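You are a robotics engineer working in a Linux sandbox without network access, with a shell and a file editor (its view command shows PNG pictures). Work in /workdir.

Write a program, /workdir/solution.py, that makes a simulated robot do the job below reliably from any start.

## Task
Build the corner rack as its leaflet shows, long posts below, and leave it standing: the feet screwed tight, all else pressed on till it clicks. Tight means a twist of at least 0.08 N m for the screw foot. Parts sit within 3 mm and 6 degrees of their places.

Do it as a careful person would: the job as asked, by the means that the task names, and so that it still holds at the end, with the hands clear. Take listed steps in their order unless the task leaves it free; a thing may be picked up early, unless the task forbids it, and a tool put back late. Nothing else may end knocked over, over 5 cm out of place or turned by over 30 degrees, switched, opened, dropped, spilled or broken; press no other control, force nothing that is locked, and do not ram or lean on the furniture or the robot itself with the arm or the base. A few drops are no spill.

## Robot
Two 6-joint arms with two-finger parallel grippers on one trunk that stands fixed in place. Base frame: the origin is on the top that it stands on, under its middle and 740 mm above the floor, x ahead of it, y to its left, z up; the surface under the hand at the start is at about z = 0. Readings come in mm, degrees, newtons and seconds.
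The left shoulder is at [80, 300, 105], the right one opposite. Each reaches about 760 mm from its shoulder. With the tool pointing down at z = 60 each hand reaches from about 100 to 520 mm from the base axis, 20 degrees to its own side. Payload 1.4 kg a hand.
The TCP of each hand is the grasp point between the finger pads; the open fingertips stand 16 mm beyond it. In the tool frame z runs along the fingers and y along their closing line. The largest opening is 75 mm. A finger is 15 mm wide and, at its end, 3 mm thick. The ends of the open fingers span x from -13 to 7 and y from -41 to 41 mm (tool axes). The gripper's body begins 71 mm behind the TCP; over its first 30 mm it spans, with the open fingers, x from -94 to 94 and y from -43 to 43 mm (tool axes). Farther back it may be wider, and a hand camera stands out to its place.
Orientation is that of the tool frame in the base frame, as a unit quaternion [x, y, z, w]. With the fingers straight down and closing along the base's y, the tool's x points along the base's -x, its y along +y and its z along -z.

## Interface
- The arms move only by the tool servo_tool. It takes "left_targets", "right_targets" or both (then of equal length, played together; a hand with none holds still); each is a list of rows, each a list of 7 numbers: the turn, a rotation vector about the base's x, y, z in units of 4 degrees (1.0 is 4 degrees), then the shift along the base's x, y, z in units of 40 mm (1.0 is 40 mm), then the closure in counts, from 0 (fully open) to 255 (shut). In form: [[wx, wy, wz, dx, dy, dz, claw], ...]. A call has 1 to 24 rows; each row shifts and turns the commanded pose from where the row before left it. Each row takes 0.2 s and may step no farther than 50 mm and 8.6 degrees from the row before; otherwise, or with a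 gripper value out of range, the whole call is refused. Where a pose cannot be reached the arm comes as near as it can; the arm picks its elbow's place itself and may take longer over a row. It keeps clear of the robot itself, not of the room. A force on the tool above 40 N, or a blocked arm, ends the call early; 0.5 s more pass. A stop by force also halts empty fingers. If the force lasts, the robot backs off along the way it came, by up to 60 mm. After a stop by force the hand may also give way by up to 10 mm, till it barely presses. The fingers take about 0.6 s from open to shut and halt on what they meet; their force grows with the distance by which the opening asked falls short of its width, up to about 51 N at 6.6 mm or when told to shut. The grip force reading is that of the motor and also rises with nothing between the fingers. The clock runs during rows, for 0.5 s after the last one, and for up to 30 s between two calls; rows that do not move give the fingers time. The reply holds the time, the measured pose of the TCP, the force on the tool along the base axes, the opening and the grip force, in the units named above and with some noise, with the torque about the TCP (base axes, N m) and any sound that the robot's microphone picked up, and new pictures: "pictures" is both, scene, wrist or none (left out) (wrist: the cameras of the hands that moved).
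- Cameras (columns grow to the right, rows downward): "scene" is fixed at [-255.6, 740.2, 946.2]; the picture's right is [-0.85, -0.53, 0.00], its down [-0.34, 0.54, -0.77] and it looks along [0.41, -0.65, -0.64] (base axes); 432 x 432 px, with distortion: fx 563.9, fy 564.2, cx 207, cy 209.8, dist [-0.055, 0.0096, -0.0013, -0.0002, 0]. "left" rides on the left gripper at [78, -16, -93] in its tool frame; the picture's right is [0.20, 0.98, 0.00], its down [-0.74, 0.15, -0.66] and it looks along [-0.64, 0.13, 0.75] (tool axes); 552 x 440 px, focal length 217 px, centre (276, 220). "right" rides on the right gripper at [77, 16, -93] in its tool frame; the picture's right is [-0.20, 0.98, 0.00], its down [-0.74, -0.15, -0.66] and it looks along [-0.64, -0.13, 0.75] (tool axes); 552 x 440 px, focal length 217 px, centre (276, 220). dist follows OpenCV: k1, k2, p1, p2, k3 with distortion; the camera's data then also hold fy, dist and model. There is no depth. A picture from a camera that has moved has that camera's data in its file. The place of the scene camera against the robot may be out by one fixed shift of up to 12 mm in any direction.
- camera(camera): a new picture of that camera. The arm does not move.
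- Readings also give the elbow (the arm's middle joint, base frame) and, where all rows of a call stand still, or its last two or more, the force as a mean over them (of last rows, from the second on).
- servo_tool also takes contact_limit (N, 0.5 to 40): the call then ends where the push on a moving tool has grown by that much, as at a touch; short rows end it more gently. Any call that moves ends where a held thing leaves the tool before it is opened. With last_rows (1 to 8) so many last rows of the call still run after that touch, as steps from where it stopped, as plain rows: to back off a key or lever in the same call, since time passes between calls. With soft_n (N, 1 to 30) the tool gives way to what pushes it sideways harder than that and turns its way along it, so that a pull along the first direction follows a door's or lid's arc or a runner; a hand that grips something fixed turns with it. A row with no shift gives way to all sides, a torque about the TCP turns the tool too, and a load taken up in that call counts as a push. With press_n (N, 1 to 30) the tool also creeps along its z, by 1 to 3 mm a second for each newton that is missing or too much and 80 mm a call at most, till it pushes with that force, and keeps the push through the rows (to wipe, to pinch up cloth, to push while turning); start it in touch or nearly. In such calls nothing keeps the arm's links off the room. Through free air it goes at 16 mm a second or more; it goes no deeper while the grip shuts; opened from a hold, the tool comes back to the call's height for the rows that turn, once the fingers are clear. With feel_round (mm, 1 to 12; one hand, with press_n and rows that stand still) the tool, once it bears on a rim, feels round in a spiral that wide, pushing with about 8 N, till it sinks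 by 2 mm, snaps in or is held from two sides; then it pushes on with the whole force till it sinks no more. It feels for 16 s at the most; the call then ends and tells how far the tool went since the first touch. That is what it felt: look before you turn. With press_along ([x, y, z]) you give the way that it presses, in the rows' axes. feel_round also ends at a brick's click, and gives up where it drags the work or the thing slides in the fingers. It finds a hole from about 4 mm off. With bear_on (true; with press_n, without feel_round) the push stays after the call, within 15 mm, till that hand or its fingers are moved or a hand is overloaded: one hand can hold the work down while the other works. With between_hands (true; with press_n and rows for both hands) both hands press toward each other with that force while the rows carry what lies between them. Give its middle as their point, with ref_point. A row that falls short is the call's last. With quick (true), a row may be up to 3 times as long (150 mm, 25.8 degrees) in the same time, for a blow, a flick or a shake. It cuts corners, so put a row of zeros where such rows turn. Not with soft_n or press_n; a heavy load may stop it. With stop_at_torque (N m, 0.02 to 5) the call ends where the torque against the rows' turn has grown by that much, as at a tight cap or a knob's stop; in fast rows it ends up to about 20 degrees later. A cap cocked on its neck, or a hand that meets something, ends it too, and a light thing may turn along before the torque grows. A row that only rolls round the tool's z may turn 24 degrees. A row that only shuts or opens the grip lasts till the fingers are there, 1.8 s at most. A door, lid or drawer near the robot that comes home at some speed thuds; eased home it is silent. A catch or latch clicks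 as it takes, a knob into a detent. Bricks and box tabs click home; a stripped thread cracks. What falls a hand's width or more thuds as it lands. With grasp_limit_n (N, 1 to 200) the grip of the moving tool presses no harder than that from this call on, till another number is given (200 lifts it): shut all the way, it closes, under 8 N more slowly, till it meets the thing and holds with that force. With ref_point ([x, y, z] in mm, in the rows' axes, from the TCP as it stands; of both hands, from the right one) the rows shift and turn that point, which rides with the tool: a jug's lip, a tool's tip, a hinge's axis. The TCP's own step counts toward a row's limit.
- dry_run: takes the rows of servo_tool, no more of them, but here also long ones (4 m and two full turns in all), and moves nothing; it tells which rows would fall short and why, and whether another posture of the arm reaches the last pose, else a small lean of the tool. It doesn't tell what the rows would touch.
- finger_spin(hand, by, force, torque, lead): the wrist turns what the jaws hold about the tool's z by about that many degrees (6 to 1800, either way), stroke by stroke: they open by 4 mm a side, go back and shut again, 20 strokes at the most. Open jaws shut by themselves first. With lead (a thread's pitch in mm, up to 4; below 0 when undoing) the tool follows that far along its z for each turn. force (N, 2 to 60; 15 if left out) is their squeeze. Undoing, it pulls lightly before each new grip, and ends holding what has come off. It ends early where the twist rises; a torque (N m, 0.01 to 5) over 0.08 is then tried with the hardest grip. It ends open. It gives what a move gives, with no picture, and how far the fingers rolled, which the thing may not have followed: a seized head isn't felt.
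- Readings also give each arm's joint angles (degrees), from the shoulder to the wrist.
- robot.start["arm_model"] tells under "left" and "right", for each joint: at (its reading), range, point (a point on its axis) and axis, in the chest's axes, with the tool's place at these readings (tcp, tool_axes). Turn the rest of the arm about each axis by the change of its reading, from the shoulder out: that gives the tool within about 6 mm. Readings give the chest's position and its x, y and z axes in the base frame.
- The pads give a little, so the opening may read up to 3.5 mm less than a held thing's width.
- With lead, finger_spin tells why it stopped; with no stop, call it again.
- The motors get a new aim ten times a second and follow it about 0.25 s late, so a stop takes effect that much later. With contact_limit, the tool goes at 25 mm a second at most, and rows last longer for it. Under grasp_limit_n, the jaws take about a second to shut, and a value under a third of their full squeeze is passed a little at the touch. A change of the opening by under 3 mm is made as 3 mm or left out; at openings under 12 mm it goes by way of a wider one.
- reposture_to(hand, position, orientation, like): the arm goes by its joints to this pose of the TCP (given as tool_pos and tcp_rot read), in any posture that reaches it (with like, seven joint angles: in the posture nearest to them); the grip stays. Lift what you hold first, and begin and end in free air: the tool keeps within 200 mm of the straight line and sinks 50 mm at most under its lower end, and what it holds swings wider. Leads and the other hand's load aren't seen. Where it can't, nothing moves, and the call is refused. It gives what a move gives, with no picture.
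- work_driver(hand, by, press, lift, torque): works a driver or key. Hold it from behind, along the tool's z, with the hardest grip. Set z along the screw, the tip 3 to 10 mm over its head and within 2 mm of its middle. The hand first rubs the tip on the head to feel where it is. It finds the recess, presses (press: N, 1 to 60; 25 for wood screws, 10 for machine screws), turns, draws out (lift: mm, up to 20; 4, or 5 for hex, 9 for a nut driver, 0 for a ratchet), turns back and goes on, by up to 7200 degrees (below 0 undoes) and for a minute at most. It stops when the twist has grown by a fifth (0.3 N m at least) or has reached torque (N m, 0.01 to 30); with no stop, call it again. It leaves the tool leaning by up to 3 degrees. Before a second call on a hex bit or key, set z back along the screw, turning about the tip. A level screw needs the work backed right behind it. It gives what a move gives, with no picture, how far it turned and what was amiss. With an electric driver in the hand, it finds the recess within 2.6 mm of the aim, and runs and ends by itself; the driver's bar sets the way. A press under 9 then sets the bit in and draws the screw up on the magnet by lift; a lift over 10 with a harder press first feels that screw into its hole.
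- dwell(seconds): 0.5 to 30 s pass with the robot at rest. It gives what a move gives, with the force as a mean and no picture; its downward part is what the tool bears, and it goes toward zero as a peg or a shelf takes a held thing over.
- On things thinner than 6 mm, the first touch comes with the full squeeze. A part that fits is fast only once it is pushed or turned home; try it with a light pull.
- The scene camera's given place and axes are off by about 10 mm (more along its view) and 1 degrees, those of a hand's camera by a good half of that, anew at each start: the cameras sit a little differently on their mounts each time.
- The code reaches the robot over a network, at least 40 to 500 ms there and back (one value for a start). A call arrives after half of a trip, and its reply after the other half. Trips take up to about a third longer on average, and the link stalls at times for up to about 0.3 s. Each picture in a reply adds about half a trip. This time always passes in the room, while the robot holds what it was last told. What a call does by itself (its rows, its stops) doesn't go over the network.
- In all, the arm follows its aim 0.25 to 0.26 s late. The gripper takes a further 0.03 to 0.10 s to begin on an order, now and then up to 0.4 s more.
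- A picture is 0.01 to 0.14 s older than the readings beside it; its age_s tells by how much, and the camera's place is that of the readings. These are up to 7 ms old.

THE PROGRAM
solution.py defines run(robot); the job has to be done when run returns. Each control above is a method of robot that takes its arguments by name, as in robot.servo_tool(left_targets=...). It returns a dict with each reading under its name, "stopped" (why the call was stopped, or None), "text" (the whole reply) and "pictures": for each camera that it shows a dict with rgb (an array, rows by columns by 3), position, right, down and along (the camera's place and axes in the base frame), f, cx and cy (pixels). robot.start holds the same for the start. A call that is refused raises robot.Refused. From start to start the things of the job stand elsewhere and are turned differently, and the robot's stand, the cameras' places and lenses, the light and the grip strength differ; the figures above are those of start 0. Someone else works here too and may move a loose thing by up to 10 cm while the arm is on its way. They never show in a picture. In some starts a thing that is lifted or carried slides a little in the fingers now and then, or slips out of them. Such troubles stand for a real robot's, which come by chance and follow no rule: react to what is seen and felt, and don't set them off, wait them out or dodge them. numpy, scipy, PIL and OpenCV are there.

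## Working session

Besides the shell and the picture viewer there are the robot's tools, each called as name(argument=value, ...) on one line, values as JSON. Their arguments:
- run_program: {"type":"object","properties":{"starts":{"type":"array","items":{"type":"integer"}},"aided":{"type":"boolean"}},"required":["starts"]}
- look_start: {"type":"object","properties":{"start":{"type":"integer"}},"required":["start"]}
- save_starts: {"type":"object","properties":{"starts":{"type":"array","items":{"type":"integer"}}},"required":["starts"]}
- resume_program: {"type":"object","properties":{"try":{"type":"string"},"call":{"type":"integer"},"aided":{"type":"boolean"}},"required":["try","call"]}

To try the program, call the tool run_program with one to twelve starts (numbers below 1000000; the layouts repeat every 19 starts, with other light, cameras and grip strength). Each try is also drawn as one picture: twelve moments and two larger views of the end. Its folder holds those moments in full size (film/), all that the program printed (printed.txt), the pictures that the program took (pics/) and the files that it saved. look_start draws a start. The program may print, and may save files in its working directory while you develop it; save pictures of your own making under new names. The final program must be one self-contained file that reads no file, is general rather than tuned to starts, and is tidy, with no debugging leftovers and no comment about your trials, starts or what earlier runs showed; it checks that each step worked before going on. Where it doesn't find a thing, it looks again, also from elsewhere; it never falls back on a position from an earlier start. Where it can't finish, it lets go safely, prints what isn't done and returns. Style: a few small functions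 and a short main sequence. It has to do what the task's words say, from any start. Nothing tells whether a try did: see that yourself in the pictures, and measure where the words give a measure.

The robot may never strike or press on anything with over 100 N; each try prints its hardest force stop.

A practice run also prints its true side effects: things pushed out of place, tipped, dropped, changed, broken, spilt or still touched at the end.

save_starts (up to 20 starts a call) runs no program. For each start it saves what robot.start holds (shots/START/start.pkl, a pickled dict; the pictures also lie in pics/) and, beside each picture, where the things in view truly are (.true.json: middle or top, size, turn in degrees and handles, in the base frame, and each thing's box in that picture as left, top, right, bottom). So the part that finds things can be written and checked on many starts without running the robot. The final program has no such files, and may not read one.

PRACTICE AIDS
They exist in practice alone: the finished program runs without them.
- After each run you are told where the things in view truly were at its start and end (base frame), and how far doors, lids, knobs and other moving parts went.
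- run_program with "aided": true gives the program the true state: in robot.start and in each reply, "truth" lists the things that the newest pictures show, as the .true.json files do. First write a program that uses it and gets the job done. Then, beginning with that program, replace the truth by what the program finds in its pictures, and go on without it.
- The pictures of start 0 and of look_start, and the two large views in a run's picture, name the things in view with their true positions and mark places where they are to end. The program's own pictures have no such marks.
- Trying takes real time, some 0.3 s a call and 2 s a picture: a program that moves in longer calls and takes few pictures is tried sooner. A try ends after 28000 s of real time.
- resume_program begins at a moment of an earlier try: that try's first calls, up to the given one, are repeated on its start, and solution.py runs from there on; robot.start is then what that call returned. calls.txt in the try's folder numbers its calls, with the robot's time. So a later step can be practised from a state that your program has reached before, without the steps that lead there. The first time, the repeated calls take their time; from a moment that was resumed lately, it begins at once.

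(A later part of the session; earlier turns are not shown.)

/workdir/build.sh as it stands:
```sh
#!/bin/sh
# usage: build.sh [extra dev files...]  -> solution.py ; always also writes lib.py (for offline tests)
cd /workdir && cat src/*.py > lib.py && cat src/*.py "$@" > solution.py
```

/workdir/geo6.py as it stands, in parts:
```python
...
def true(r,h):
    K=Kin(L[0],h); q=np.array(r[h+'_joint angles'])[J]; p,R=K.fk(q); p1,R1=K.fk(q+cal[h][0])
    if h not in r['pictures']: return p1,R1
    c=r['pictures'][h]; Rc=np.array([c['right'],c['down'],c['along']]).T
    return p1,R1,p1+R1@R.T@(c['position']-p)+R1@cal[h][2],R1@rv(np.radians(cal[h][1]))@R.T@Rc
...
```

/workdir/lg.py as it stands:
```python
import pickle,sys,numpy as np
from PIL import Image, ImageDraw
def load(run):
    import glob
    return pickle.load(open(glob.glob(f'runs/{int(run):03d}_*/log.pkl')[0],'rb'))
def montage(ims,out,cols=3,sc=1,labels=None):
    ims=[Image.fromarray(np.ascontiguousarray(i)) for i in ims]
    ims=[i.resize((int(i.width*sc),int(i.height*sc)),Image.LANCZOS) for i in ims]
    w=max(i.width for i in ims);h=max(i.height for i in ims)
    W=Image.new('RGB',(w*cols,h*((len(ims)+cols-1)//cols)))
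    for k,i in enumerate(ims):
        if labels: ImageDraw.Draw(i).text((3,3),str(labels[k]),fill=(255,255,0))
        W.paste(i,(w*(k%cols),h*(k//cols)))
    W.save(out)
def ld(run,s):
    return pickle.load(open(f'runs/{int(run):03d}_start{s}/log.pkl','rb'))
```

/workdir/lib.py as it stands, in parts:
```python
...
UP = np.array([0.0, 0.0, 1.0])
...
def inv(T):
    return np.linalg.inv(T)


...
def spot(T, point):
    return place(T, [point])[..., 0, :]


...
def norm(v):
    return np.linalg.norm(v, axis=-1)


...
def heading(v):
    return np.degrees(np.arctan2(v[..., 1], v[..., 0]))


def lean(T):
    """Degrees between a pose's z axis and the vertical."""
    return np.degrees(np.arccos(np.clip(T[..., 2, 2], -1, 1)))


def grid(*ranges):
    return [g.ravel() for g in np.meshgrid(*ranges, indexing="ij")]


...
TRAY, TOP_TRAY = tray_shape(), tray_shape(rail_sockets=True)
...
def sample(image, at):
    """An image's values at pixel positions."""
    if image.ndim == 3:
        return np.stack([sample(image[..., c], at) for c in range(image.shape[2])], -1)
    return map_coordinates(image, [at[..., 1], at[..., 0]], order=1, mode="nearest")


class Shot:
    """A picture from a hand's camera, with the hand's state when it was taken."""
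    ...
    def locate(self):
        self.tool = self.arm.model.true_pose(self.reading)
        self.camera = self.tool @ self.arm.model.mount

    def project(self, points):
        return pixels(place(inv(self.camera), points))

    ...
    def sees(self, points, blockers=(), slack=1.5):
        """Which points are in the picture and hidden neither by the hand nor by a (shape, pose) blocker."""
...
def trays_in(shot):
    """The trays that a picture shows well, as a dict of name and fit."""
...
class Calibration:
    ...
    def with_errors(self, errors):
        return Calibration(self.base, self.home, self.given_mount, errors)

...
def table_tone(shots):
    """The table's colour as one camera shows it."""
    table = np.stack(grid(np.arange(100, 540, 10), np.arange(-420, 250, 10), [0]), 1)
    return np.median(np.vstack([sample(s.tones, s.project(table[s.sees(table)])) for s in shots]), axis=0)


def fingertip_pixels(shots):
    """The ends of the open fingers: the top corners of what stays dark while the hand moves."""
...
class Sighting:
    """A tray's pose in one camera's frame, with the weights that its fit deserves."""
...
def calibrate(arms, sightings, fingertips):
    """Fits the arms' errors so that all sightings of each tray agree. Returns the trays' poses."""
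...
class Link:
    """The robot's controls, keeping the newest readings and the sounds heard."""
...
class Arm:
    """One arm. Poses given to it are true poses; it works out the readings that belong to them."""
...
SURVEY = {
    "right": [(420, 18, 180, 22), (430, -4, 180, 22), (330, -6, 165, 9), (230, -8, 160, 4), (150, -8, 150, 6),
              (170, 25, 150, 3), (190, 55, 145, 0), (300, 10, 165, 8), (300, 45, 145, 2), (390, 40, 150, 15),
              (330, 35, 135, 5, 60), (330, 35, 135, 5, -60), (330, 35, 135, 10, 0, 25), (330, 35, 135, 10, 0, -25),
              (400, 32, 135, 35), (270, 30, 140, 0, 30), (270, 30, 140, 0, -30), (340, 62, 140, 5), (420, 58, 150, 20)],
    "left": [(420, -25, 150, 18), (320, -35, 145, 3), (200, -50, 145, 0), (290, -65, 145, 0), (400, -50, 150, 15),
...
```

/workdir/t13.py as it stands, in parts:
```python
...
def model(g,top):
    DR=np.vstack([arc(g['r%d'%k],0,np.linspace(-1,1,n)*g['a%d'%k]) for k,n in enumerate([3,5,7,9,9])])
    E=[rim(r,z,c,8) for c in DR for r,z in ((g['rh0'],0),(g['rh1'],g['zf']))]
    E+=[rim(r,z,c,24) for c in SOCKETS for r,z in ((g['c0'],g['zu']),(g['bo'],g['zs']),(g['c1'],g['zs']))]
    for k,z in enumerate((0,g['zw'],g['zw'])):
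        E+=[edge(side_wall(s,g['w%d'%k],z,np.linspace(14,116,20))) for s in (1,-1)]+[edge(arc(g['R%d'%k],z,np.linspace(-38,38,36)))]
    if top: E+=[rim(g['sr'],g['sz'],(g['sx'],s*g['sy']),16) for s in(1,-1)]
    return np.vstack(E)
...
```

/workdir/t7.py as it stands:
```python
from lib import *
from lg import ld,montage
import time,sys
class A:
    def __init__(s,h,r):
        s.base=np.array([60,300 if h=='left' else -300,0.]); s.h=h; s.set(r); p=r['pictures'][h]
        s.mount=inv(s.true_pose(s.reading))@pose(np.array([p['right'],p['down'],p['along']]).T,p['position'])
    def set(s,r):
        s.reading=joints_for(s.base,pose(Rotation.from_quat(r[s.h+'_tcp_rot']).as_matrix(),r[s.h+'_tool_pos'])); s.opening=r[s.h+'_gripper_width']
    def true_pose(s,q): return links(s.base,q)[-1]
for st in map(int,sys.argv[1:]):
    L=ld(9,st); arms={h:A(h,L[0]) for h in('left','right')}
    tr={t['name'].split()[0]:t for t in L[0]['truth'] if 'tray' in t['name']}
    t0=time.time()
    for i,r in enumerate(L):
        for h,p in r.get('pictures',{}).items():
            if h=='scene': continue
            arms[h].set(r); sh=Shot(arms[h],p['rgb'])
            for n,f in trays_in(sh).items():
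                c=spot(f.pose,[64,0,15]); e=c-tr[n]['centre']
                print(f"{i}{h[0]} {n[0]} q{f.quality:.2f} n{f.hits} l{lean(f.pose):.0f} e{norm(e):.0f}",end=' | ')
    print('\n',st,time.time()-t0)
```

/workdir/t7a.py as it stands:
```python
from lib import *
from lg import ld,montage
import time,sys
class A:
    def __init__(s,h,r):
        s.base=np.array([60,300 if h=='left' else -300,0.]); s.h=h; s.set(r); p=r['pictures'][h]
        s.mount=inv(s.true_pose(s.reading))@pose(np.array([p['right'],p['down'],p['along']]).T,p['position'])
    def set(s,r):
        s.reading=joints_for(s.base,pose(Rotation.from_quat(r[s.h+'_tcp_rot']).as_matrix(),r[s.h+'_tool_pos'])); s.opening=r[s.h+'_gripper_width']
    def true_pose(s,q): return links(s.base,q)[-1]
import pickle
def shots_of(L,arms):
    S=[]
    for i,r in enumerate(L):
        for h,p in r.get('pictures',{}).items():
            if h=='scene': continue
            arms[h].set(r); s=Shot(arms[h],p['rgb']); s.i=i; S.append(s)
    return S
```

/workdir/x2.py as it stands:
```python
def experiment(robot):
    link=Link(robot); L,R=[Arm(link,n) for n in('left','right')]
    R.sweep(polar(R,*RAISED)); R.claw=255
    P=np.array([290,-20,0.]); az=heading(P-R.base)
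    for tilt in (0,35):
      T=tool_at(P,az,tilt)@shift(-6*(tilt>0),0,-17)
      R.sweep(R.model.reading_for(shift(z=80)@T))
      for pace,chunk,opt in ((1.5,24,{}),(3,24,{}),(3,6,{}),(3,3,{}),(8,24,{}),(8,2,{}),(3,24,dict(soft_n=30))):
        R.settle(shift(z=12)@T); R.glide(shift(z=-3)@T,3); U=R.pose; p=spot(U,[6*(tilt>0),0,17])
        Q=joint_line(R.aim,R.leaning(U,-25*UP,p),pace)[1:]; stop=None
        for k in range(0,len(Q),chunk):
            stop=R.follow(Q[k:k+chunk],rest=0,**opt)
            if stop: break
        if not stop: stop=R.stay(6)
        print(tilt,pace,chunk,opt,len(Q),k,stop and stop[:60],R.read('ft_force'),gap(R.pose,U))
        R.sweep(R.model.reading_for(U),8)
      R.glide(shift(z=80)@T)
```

View /workdir/start0/pics/000_scene.png

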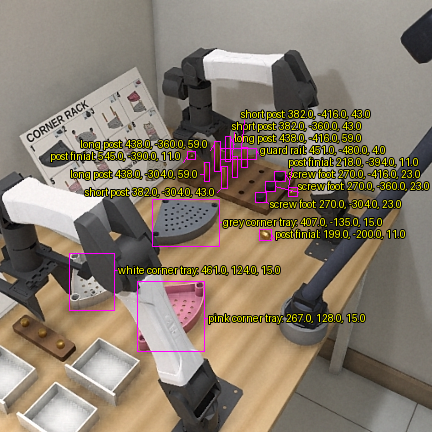

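```bash
cd /workdir && python3 - <<'E'
import json,numpy as np
for s in range(19):
    T={};seen=set()
    for c in ['scene','right','left']:
        for t in json.load(open(f'shots/{s}/pics/000_{c}.true.json'))['things']:
            k=(t['name'],tuple(t['centre']))
            if k in seen: continue
            seen.add(k)
            T.setdefault(t['name'],[]).append('%d,%d,%d/%d/%d'%(*t['centre'],t['yaw'],t['tilt']))
    print(s,' | '.join(k.split()[0]+':'+' '.join(T[k]) for k in sorted(T) if any(w in k for w in('tray','finial','rail'))), '| foot',T.get('screw foot',[''])[0])
print(json.load(open('shots/0/pics/000_scene.true.json'))['things'][0])
E
```

```text
0 grey:407,-135,15/70/180 | guard:451,-480,4/177/71 | pink:267,128,15/-95/0 | post:545,-390,11/137/90 199,-200,11/-10/90 218,-394,11/-96/90 | white:461,124,15/-92/0 | foot 270,-304,23/-90/180
1 grey:314,-177,15/96/180 | guard:451,-183,4/65/72 | pink:175,57,15/-92/0 | post:451,-352,11/156/90 544,-459,11/-67/90 | white:404,62,15/96/0 | foot 209,-363,23/-97/180
2 grey:365,-65,15/86/180 | guard:515,-363,15/-144/43 | pink:209,153,15/168/0 | post:215,-210,11/80/90 244,-46,11/124/90 322,-437,11/-102/90 | white:447,186,15/-101/0 | foot 270,-254,23/-90/180
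3 grey:298,-189,15/91/180 | guard:489,-410,30/-90/4 | pink:173,56,15/74/0 | post:495,-222,11/76/90 197,-414,11/58/90 302,-522,11/-54/90 | white:406,85,15/-99/0 | foot 270,-354,23/-90/180
4 grey:351,-95,15/91/180 | guard:493,-101,4/-105/72 | pink:208,146,15/88/0 | post:326,-366,25/-50/0 209,-212,11/162/90 277,-422,11/161/90 | white:448,135,15/-89/0 | foot 270,-254,23/-90/180
5 grey:389,-182,15/107/180 | guard:489,-410,30/-90/4 | pink:220,80,15/-117/0 | post:245,-151,11/58/90 209,-403,11/-89/90 241,-509,11/-5/90 | white:462,100,15/-87/0 | foot 270,-354,23/-90/180
6 grey:326,-82,15/94/180 | guard:511,-377,4/41/72 | pink:240,169,15/28/0 | post:512,-94,11/-174/90 173,-232,11/-23/90 387,-420,11/179/90 | white:469,160,15/-90/0 | foot 270,-254,23/-90/180
7 grey:341,-205,15/89/180 | guard:487,-447,30/-96/4 | pink:207,41,15/34/0 | post:182,-249,11/-162/90 493,-125,11/-136/90 503,-239,11/156/90 | white:456,66,15/-85/0 | foot 275,-367,23/-96/180
8 grey:401,-74,15/81/180 | guard:460,-293,30/-85/4 | pink:261,174,15/-110/0 | post:555,-378,11/162/90 402,-399,11/37/90 | white:469,160,15/-90/0 | foot 237,-255,23/-85/180
9 grey:304,-87,15/92/180 | guard:489,-310,30/-90/4 | pink:233,147,15/-98/0 | post:174,-94,11/-153/90 230,-432,11/-86/90 466,-207,11/-89/90 | white:461,165,15/-89/0 | foot 270,-254,23/-90/180
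10 grey:349,-62,15/90/180 | guard:466,-316,30/-91/4 | pink:260,170,15/-92/0 | post:226,-206,11/-4/90 491,-125,11/89/90 362,-206,11/24/90 | white:465,159,15/-89/0 | foot 248,-257,23/-91/180
11 grey:378,-68,15/95/180 | guard:204,-137,4/72/72 | pink:166,55,15/87/0 | post:210,-336,11/-7/90 299,-204,11/16/90 210,-289,11/-30/90 | white:413,172,15/-85/0 | foot 284,-258,23/-90/180
12 grey:373,-61,15/90/180 | guard:274,-110,4/-90/72 | pink:177,118,15/-72/0 | post:192,-171,11/-29/90 380,-418,11/-139/90 186,-73,11/-64/90 | white:469,160,15/-90/0 | foot 268,-243,23/-85/180
13 grey:397,-68,15/84/180 | guard:460,-302,30/-96/4 | pink:173,63,15/-96/0 | post:409,-416,11/107/90 307,-414,11/86/90 190,-271,11/128/90 | white:469,160,15/-90/0 | foot 248,-224,23/-96/180
14 grey:339,-160,15/88/180 | guard:404,-420,30/-91/4 | pink:170,66,15/175/0 | post:385,-302,11/103/90 285,-539,11/172/90 469,-184,11/156/90 | white:437,81,15/-89/0 | foot 186,-360,23/-91/180
15 grey:333,-187,15/119/180 | guard:460,-420,30/-86/4 | pink:207,65,15/-177/0 | post:175,-112,11/76/90 171,-356,11/89/90 191,-536,11/-130/90 | white:469,60,15/-90/0 | foot 237,-381,23/-86/180
16 grey:385,-87,15/89/180 | guard:422,-392,16/6/107 | pink:216,171,15/-90/0 | post:259,-53,11/-61/90 211,-295,11/-121/90 561,-337,11/67/90 | white:469,160,15/-90/0 | foot 273,-244,23/-90/180
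17 grey:374,-182,15/94/180 | guard:436,-402,30/-93/4 | pink:166,-28,15/-81/0 | post:187,-211,11/61/90 545,-493,11/-96/90 344,-537,11/73/90 | white:430,121,15/-87/0 | foot 220,-334,23/-93/180
18 grey:380,-83,15/90/180 | guard:512,-382,4/44/72 | pink:172,114,15/-171/0 | post:211,-350,11/107/90 215,-248,11/154/90 464,-215,10/89/90 | white:469,160,15/-90/0 | foot 270,-254,23/-90/180
{'name': 'grey corner tray', 'centre': [407.0, -135.0, 15.0], 'size': [203.0, 148.0, 30.0], 'yaw': 70.0, 'tilt': 180, 'foot_top_z': [0.0, 30.0], 'box': [152, 199, 219, 246]}
```

```bash
cd /workdir && python3 - <<'E'
from lg import *
L=ld(9,0)
ims=[];lab=[]
for k,r in enumerate(L):
    p=r.get('pictures') or {}
    if 'right' in p and 3<=k<=11:
        ims.append(p['right']['rgb'][::-1,::-1]);lab.append(k)
montage(ims,'v/m.png',3,1,lab)
E
```

```text
(no output)
```

View /workdir/v/m.png

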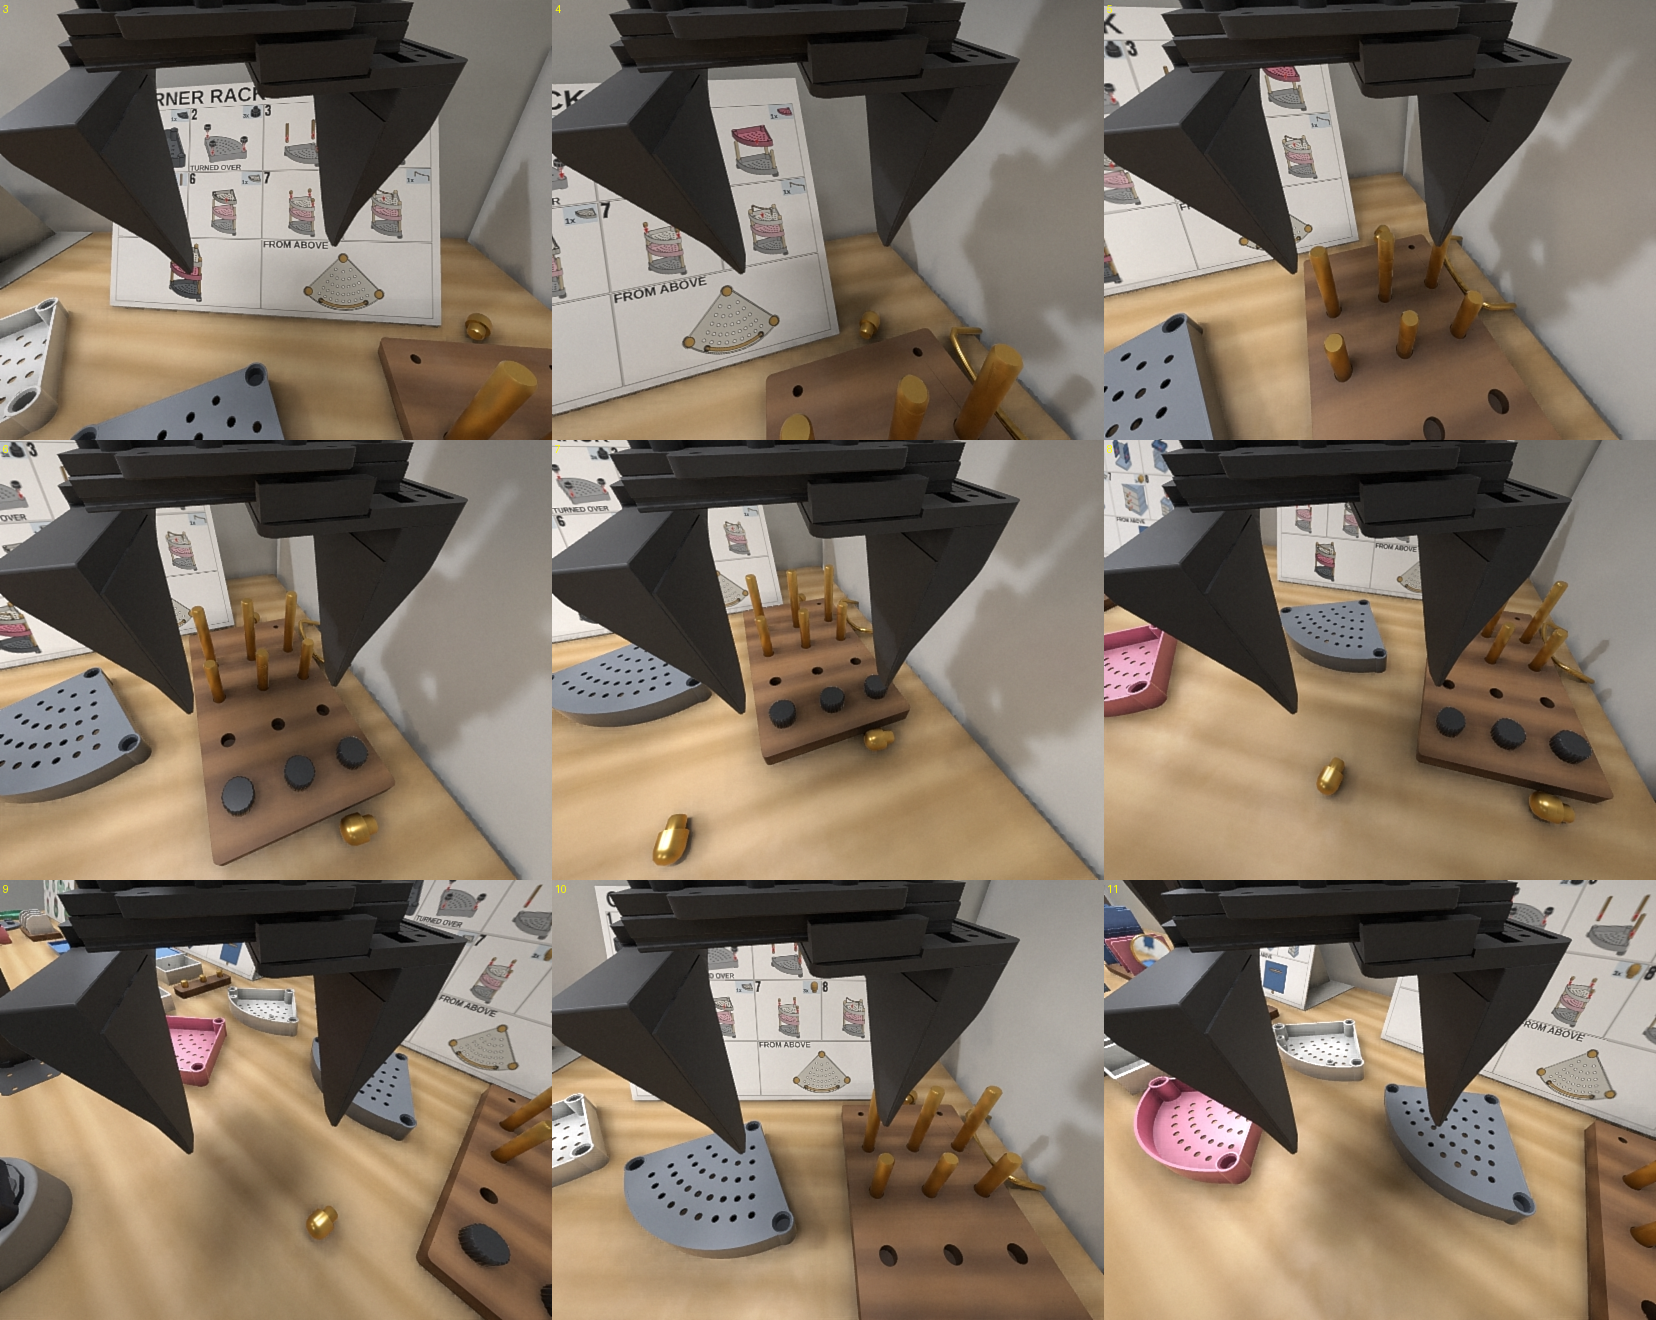

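```bash
cd /workdir
python3 - <<'E'
from lg import *
L=ld(9,0)
for k,r in enumerate(L): print(k,r['call'],list((r.get('pictures') or {}).keys()),[x for x in r['kw']], r.get('right_tool_pos'), r.get('left_tool_pos'))
print([k for k in L[3]])
print(L[3]['text'])
E
ls runs | tr '\n' ' '
```

```text
0 start ['scene', 'right', 'left'] [] [397.3, -296.7, 122.4] [396.7, 296.5, 117.0]
1 servo_tool [] ['right_targets', 'pictures'] [397.0, -298.6, 163.6] [396.7, 296.3, 117.0]
2 servo_tool [] ['left_targets', 'pictures'] [397.0, -298.6, 163.6] [396.6, 298.1, 163.0]
3 servo_tool ['right'] ['right_targets', 'pictures'] [457.6, -174.1, 181.5] [396.6, 298.5, 163.0]
4 servo_tool ['right'] ['right_targets', 'pictures'] [488.6, -328.6, 178.6] [396.6, 298.5, 163.1]
5 servo_tool ['right'] ['right_targets', 'pictures'] [394.5, -333.9, 164.3] [396.5, 298.5, 163.1]
6 servo_tool ['right'] ['right_targets', 'pictures'] [285.4, -332.3, 160.9] [396.5, 298.5, 163.1]
7 servo_tool ['right'] ['right_targets', 'pictures'] [205.5, -320.9, 151.0] [396.5, 298.5, 163.2]
8 servo_tool ['right'] ['right_targets', 'pictures'] [213.1, -229.4, 149.1] [396.5, 298.6, 163.2]
9 servo_tool ['right'] ['right_targets', 'pictures'] [171.3, -144.6, 145.5] [396.5, 298.6, 163.2]
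10 servo_tool ['right'] ['right_targets', 'pictures'] [352.5, -243.7, 166.1] [396.5, 298.6, 163.3]
11 servo_tool ['right'] ['right_targets', 'pictures'] [276.4, -90.7, 145.2] [396.5, 298.7, 163.3]
12 servo_tool ['right'] ['right_targets', 'pictures'] [356.1, -49.0, 149.8] [396.5, 298.7, 163.3]
13 servo_tool ['right'] ['right_targets', 'pictures'] [333.4, -108.1, 128.8] [396.5, 298.7, 163.4]
14 servo_tool ['right'] ['right_targets', 'pictures'] [329.2, -112.6, 129.8] [396.5, 298.7, 163.4]
15 servo_tool ['right'] ['right_targets', 'pictures'] [329.2, -111.6, 131.1] [396.4, 298.7, 163.4]
16 servo_tool ['right'] ['right_targets', 'pictures'] [330.0, -108.7, 128.6] [396.4, 298.7, 163.5]
17 servo_tool ['right'] ['right_targets', 'pictures'] [399.4, -90.5, 130.2] [396.4, 298.7, 163.5]
18 servo_tool [] ['right_targets', 'pictures'] [311.1, -295.6, 197.2] [396.4, 298.7, 163.5]
19 servo_tool ['left'] ['left_targets', 'pictures'] [311.2, -295.6, 197.3] [441.9, 123.0, 150.8]
20 servo_tool ['left'] ['left_targets', 'pictures'] [311.2, -295.7, 197.4] [322.5, 116.8, 143.9]
21 servo_tool ['left'] ['left_targets', 'pictures'] [311.2, -295.7, 197.5] [189.0, 144.9, 146.1]
22 servo_tool ['left'] ['left_targets', 'pictures'] [311.2, -295.8, 197.5] [182.1, 39.6, 146.6]
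23 servo_tool ['left'] ['left_targets', 'pictures'] [311.3, -295.8, 197.6] [313.7, -4.7, 150.4]
24 servo_tool ['left'] ['left_targets', 'pictures'] [311.3, -295.8, 197.7] [254.5, 107.3, 128.3]
25 servo_tool ['left'] ['left_targets', 'pictures'] [311.3, -295.9, 197.8] [248.7, 108.7, 130.0]
26 servo_tool ['left'] ['left_targets', 'pictures'] [311.3, -295.9, 197.9] [249.6, 110.2, 129.8]
27 servo_tool ['left'] ['left_targets', 'pictures'] [311.3, -296.0, 198.0] [253.2, 108.5, 131.1]
28 servo_tool ['left'] ['left_targets', 'pictures'] [311.3, -296.0, 198.1] [294.2, 66.2, 131.0]
['stopped', 'text', 'time', 'left_tool_pos', 'left_tcp_rot', 'left_ft_force', 'left_ft_torque', 'left_gripper_width', 'left_grip_force', 'left_joint angles', 'left_elbow', 'right_tool_pos', 'right_tcp_rot', 'right_ft_force', 'right_ft_torque', 'right_gripper_width', 'right_grip_force', 'right_joint angles', 'right_elbow', "right joints allow a turn about the tool's z of", 'chest position', 'chest axes', 'truth', 'pictures', 'call', 'kw']
time: 5.2
left_tool_pos: [396.6, 298.5, 163.0]
left_tcp_rot: [0.001, 0.997, -0.001, 0.083]
left_ft_force: [1.4, -0.1, 0.5]
left_ft_torque: [-0.01, 0.0, -0.01]
left_gripper_width: 75.0
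left_grip_force: 0.1
left_joint angles: [0.2, 16.0, 0.0, 76.7, 77.8, 89.9, 0.1]
left_elbow: [152.9, 299.9, 359.0]
right_tool_pos: [457.6, -174.1, 181.5]
right_tcp_rot: [-0.15, 0.97, 0.029, 0.188]
right_ft_force: [-2.6, -0.4, -1.8]
right_ft_torque: [0.03, 0.02, -0.01]
right_gripper_width: 75.0
right_grip_force: 0.0
right_joint angles: [17.6, 24.0, 0.0, 62.5, 71.6, 90.0, -0.1]
right_elbow: [181.9, -262.0, 345.9]
right joints allow a turn about the tool's z of: [120.0, -120.0]
chest position: [0.1, 0.0, 105.0]
chest axes: [[1.0, 0.0, 0.0], [0.0, 1.0, 0.0], [0.0, 0.0, 1.0]]
002_start1 003_start0 004_start0 005_start0 006_start0 007_start0 008_start1 008_start2 008_start3 009_start0 009_start11 009_start12 009_start14 009_start16 009_start17 009_start2 009_start4 009_start6 009_start8 010_start0 011_start0 012_start0 013_start0 014_start0 015_start0 016_start0 017_start0 018_start0 
```

```bash
cd /workdir && mkdir -p old && mv t1.py t2.py t3.py t4.py t5.py t6.py t7.py t7a.py t8.p* t9.p* t1?.py geo?.py geo3.pkl kin.py devlib.py mont.py old_survey.py rec.py old/ 2>/dev/null; mkdir -p cache; cat > off.py <<'E'
"""offline helpers: rebuild arms/shots from a logged run"""
import os,pickle,time,numpy as np,cv2
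from lib import *
from lg import *
np.set_printoptions(precision=1,suppress=True,linewidth=200)
class FR:
    def __init__(s,L): s.start=L[0]
def shots_of(L,upto=None,link=None,arms=None):
    if link is None:
        link=Link(FR(L)); arms=[Arm(link,n) for n in('left','right')]
    out=[]
    for k,r in enumerate(L[:upto]):
        if 'left_tool_pos' in r: link.state=r
        if k:
            for a in arms:
                p=(r.get('pictures') or {}).get(a.name)
                if p is not None:
                    s=Shot(a,p['rgb']); s.k=k; s.truth=r.get('truth'); out.append(s)
    return link,arms,out
def truth_of(L,upto=None):
    T={}
    for r in L[:upto]:
        for t in r.get('truth') or []:
            T.setdefault((t['name'],tuple(t['centre'])),t)
    return list(T.values())
def setup(run,start,n=29):
    L=ld(run,start); link,arms,shots=shots_of(L)
    S=[[s for s in shots if s.arm is a][:len(SURVEY[a.name])] if run>9 else [s for s in shots if s.arm is a] for a in arms]
    for a,ss in zip(arms,S): a.table_tone=table_tone(ss)
    f=f'cache/{run}_{start}.pkl'
    if not os.path.exists(f):
        sightings=[Sighting(n,s,f) for ss in S for s in ss for n,f in trays_in(s).items()]
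        trays=calibrate(arms,sightings,[fingertip_pixels(ss) for ss in S])
        pickle.dump(([a.model.errors for a in arms],trays),open(f,'wb'))
    errs,trays=pickle.load(open(f,'rb'))
    for a,e in zip(arms,errs): a.model=a.model.with_errors(e)
    for s in shots: s.locate()
    return L,arms,S,shots,trays
def draw(shot,items,sc=2,crop=None,flip=True):
    im=cv2.resize(shot.rgb,None,fx=sc,fy=sc,interpolation=cv2.INTER_CUBIC)
    for pts,col in items:
        for p in (np.asarray(pts).reshape(-1,2)+.5)*sc-.5:
            if 0<=p[0]<im.shape[1]-1 and 0<=p[1]<im.shape[0]-1: im[int(round(p[1])),int(round(p[0]))]=col
    if crop is not None:
        c,h=crop; im=np.pad(im,((h*sc,h*sc),(h*sc,h*sc),(0,0))); x,y=(np.clip(c,0,[551,439])*sc).astype(int); im=im[y:y+2*h*sc,x:x+2*h*sc]
    return im[::-1,::-1] if flip else im
SETS=(0,2,4,6,8,11,12,14,16,17)
E
./build.sh dev.py x2.py; cat > t.py <<'E'
from off import *
import sys
for st in map(int,sys.argv[1:]):
    t0=time.time(); L,arms,S,shots,trays=setup(9,st); tr=truth_of(L)
    o=''
    for n,T in trays.items():
        t=[t for t in tr if n in t['name']][0]
        o+=f" {n} {spot(T,TRAY.middle)[:2]-t['centre'][:2]} {(heading(T[:3,0])-t['yaw']+(-90 if lean(T)>90 else 90)+180)%360-180:.1f}"
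    print(st,o,'%.0fs'%(time.time()-t0),flush=True)
E
export OMP_NUM_THREADS=1; (python3 t.py 0 2 4 6 8 &  python3 t.py 11 12 14 16 17; wait)
```

```text
11  grey [-0.3 -0.5] -0.3 white [0.5 0.1] -0.5 pink [-0.2  0.9] 0.2 13s
0  pink [-0.3  0.5] -0.3 grey [0.2 0.2] 0.2 white [-0.2  0.2] 0.4 13s
12  grey [0.  0.2] 0.4 white [-0.6  0.3] -0.1 pink [-0.3  1.5] -0.6 10s
2  grey [-0.1  0.2] -0.3 pink [-0.3  1. ] 0.4 white [-1.1 -0.2] -0.3 11s
4  grey [-0.2  0.9] 0.4 pink [0.6 1.1] 0.1 white [-0.2  0.5] -0.1 11s
14  grey [-0.2 -0.4] 0.3 white [-0.8  0.2] 0.4 pink [-0.6  0.1] 0.2 12s
6  grey [-0.1  0.4] -0.1 pink [0.5 0.8] 0.0 white [0.1 0.8] -0.1 12s
16  grey [ 0.2 -0.3] 0.2 white [-0.6 -0.9] -0.2 pink [-0.8 -0.8] -0.2 11s
8  grey [0.1 0.8] 0.3 pink [-0.3  1.6] 0.1 white [0.  0.7] -0.0 12s
17  grey [-0.   0.6] -0.6 white [0.9 0.4] -0.2 pink [0.2 0.9] -0.5 12s
```

```bash
cd /workdir && cat > t.py <<'E'
from off import *
ims=[];lab=[]
xs=np.arange(660,60,-2.);ys=np.arange(330,-620,-2.)
P=np.stack(grid(xs,ys,[0.]),1)
for st in (0,2,6,14,16,17):
    L,arms,S,shots,trays=setup(9,st)
    acc=[]
    for s in S[1]+S[0]:
        v=s.sees(P); c=np.full((len(P),3),np.nan); c[v]=sample(s.tones,s.project(P[v]))-s.arm.table_tone; acc.append(c)
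    m=np.nanmedian(acc,0).reshape(len(xs),len(ys),3)
    ims.append(np.clip(np.nan_to_num(np.exp(m))*[190,150,100],0,255).astype('u1'));lab.append(st)
montage(ims,'v/m.png',3,1,lab)
E
python3 t.py 2>&1 | grep -v Warn
```

```text
  m=np.nanmedian(acc,0).reshape(len(xs),len(ys),3)
```

View /workdir/v/m.png

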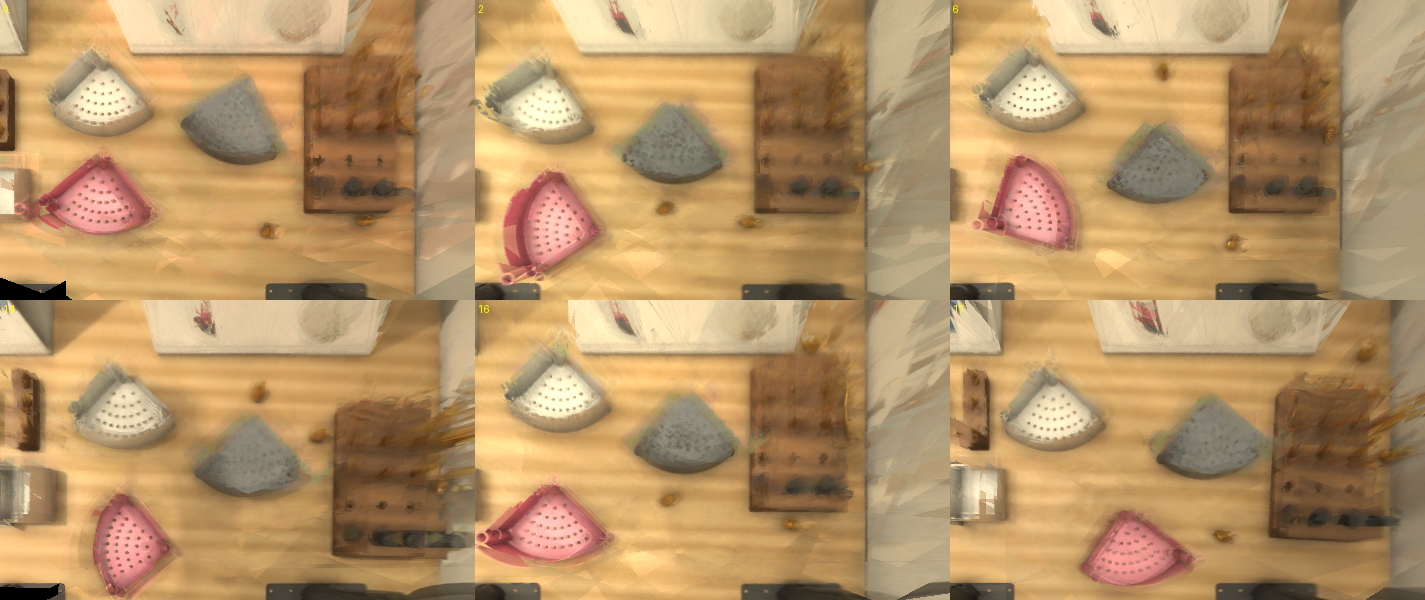

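```bash
cd /workdir && cat > t.py <<'E'
from off import *
C={'finial':[],'rail':[],'foot':[],'long':[]}
for st in SETS:
    L,arms,S,shots,trays=setup(9,st)
    for t in truth_of(L):
        for n in C:
            if n in t['name']:
                for s in S[1]:
                    c=np.array([t['centre']])
                    if s.sees(c+np.array([[0,0,0],[20,0,0],[-20,0,0],[0,20,0],[0,-20,0]])).all():
                        C[n].append((norm(spot(inv(s.camera),c[0]))*0+spot(inv(s.camera),c[0])[2],st,s,t))
    print(st,[(t['name'][:5],t['size']) for t in truth_of(L) if 'rail' in t['name'] or 'finial' in t['name']][:2]) if st==0 else 0
ims=[];lab=[]
for n,h,sc,m in (('finial',22,6,6),('foot',22,6,3),('long',22,6,3)):
    for d,st,s,t in sorted(C[n],key=lambda c:c[0])[:m*2:2]:
        c=np.array(t['centre'])+(n=='long')*50*UP
        ims.append(draw(s,[],sc,(s.project([c])[0],h)));lab.append(f'{st} {d:.0f}')
seen=set()
for d,st,s,t in sorted(C['rail'],key=lambda c:c[0]):
    if st in(4,11,12,14,8,2) and st not in seen:
        seen.add(st); ims.append(draw(s,[],2,(s.project([t['centre']])[0],66)));lab.append(f'{st} {d:.0f}')
montage(ims,'v/m.png',6,1,lab)
E
python3 t.py
```

```text
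0 [('post ', [21.0, 21.0, 30.0]), ('post ', [21.0, 21.0, 30.0])]
```

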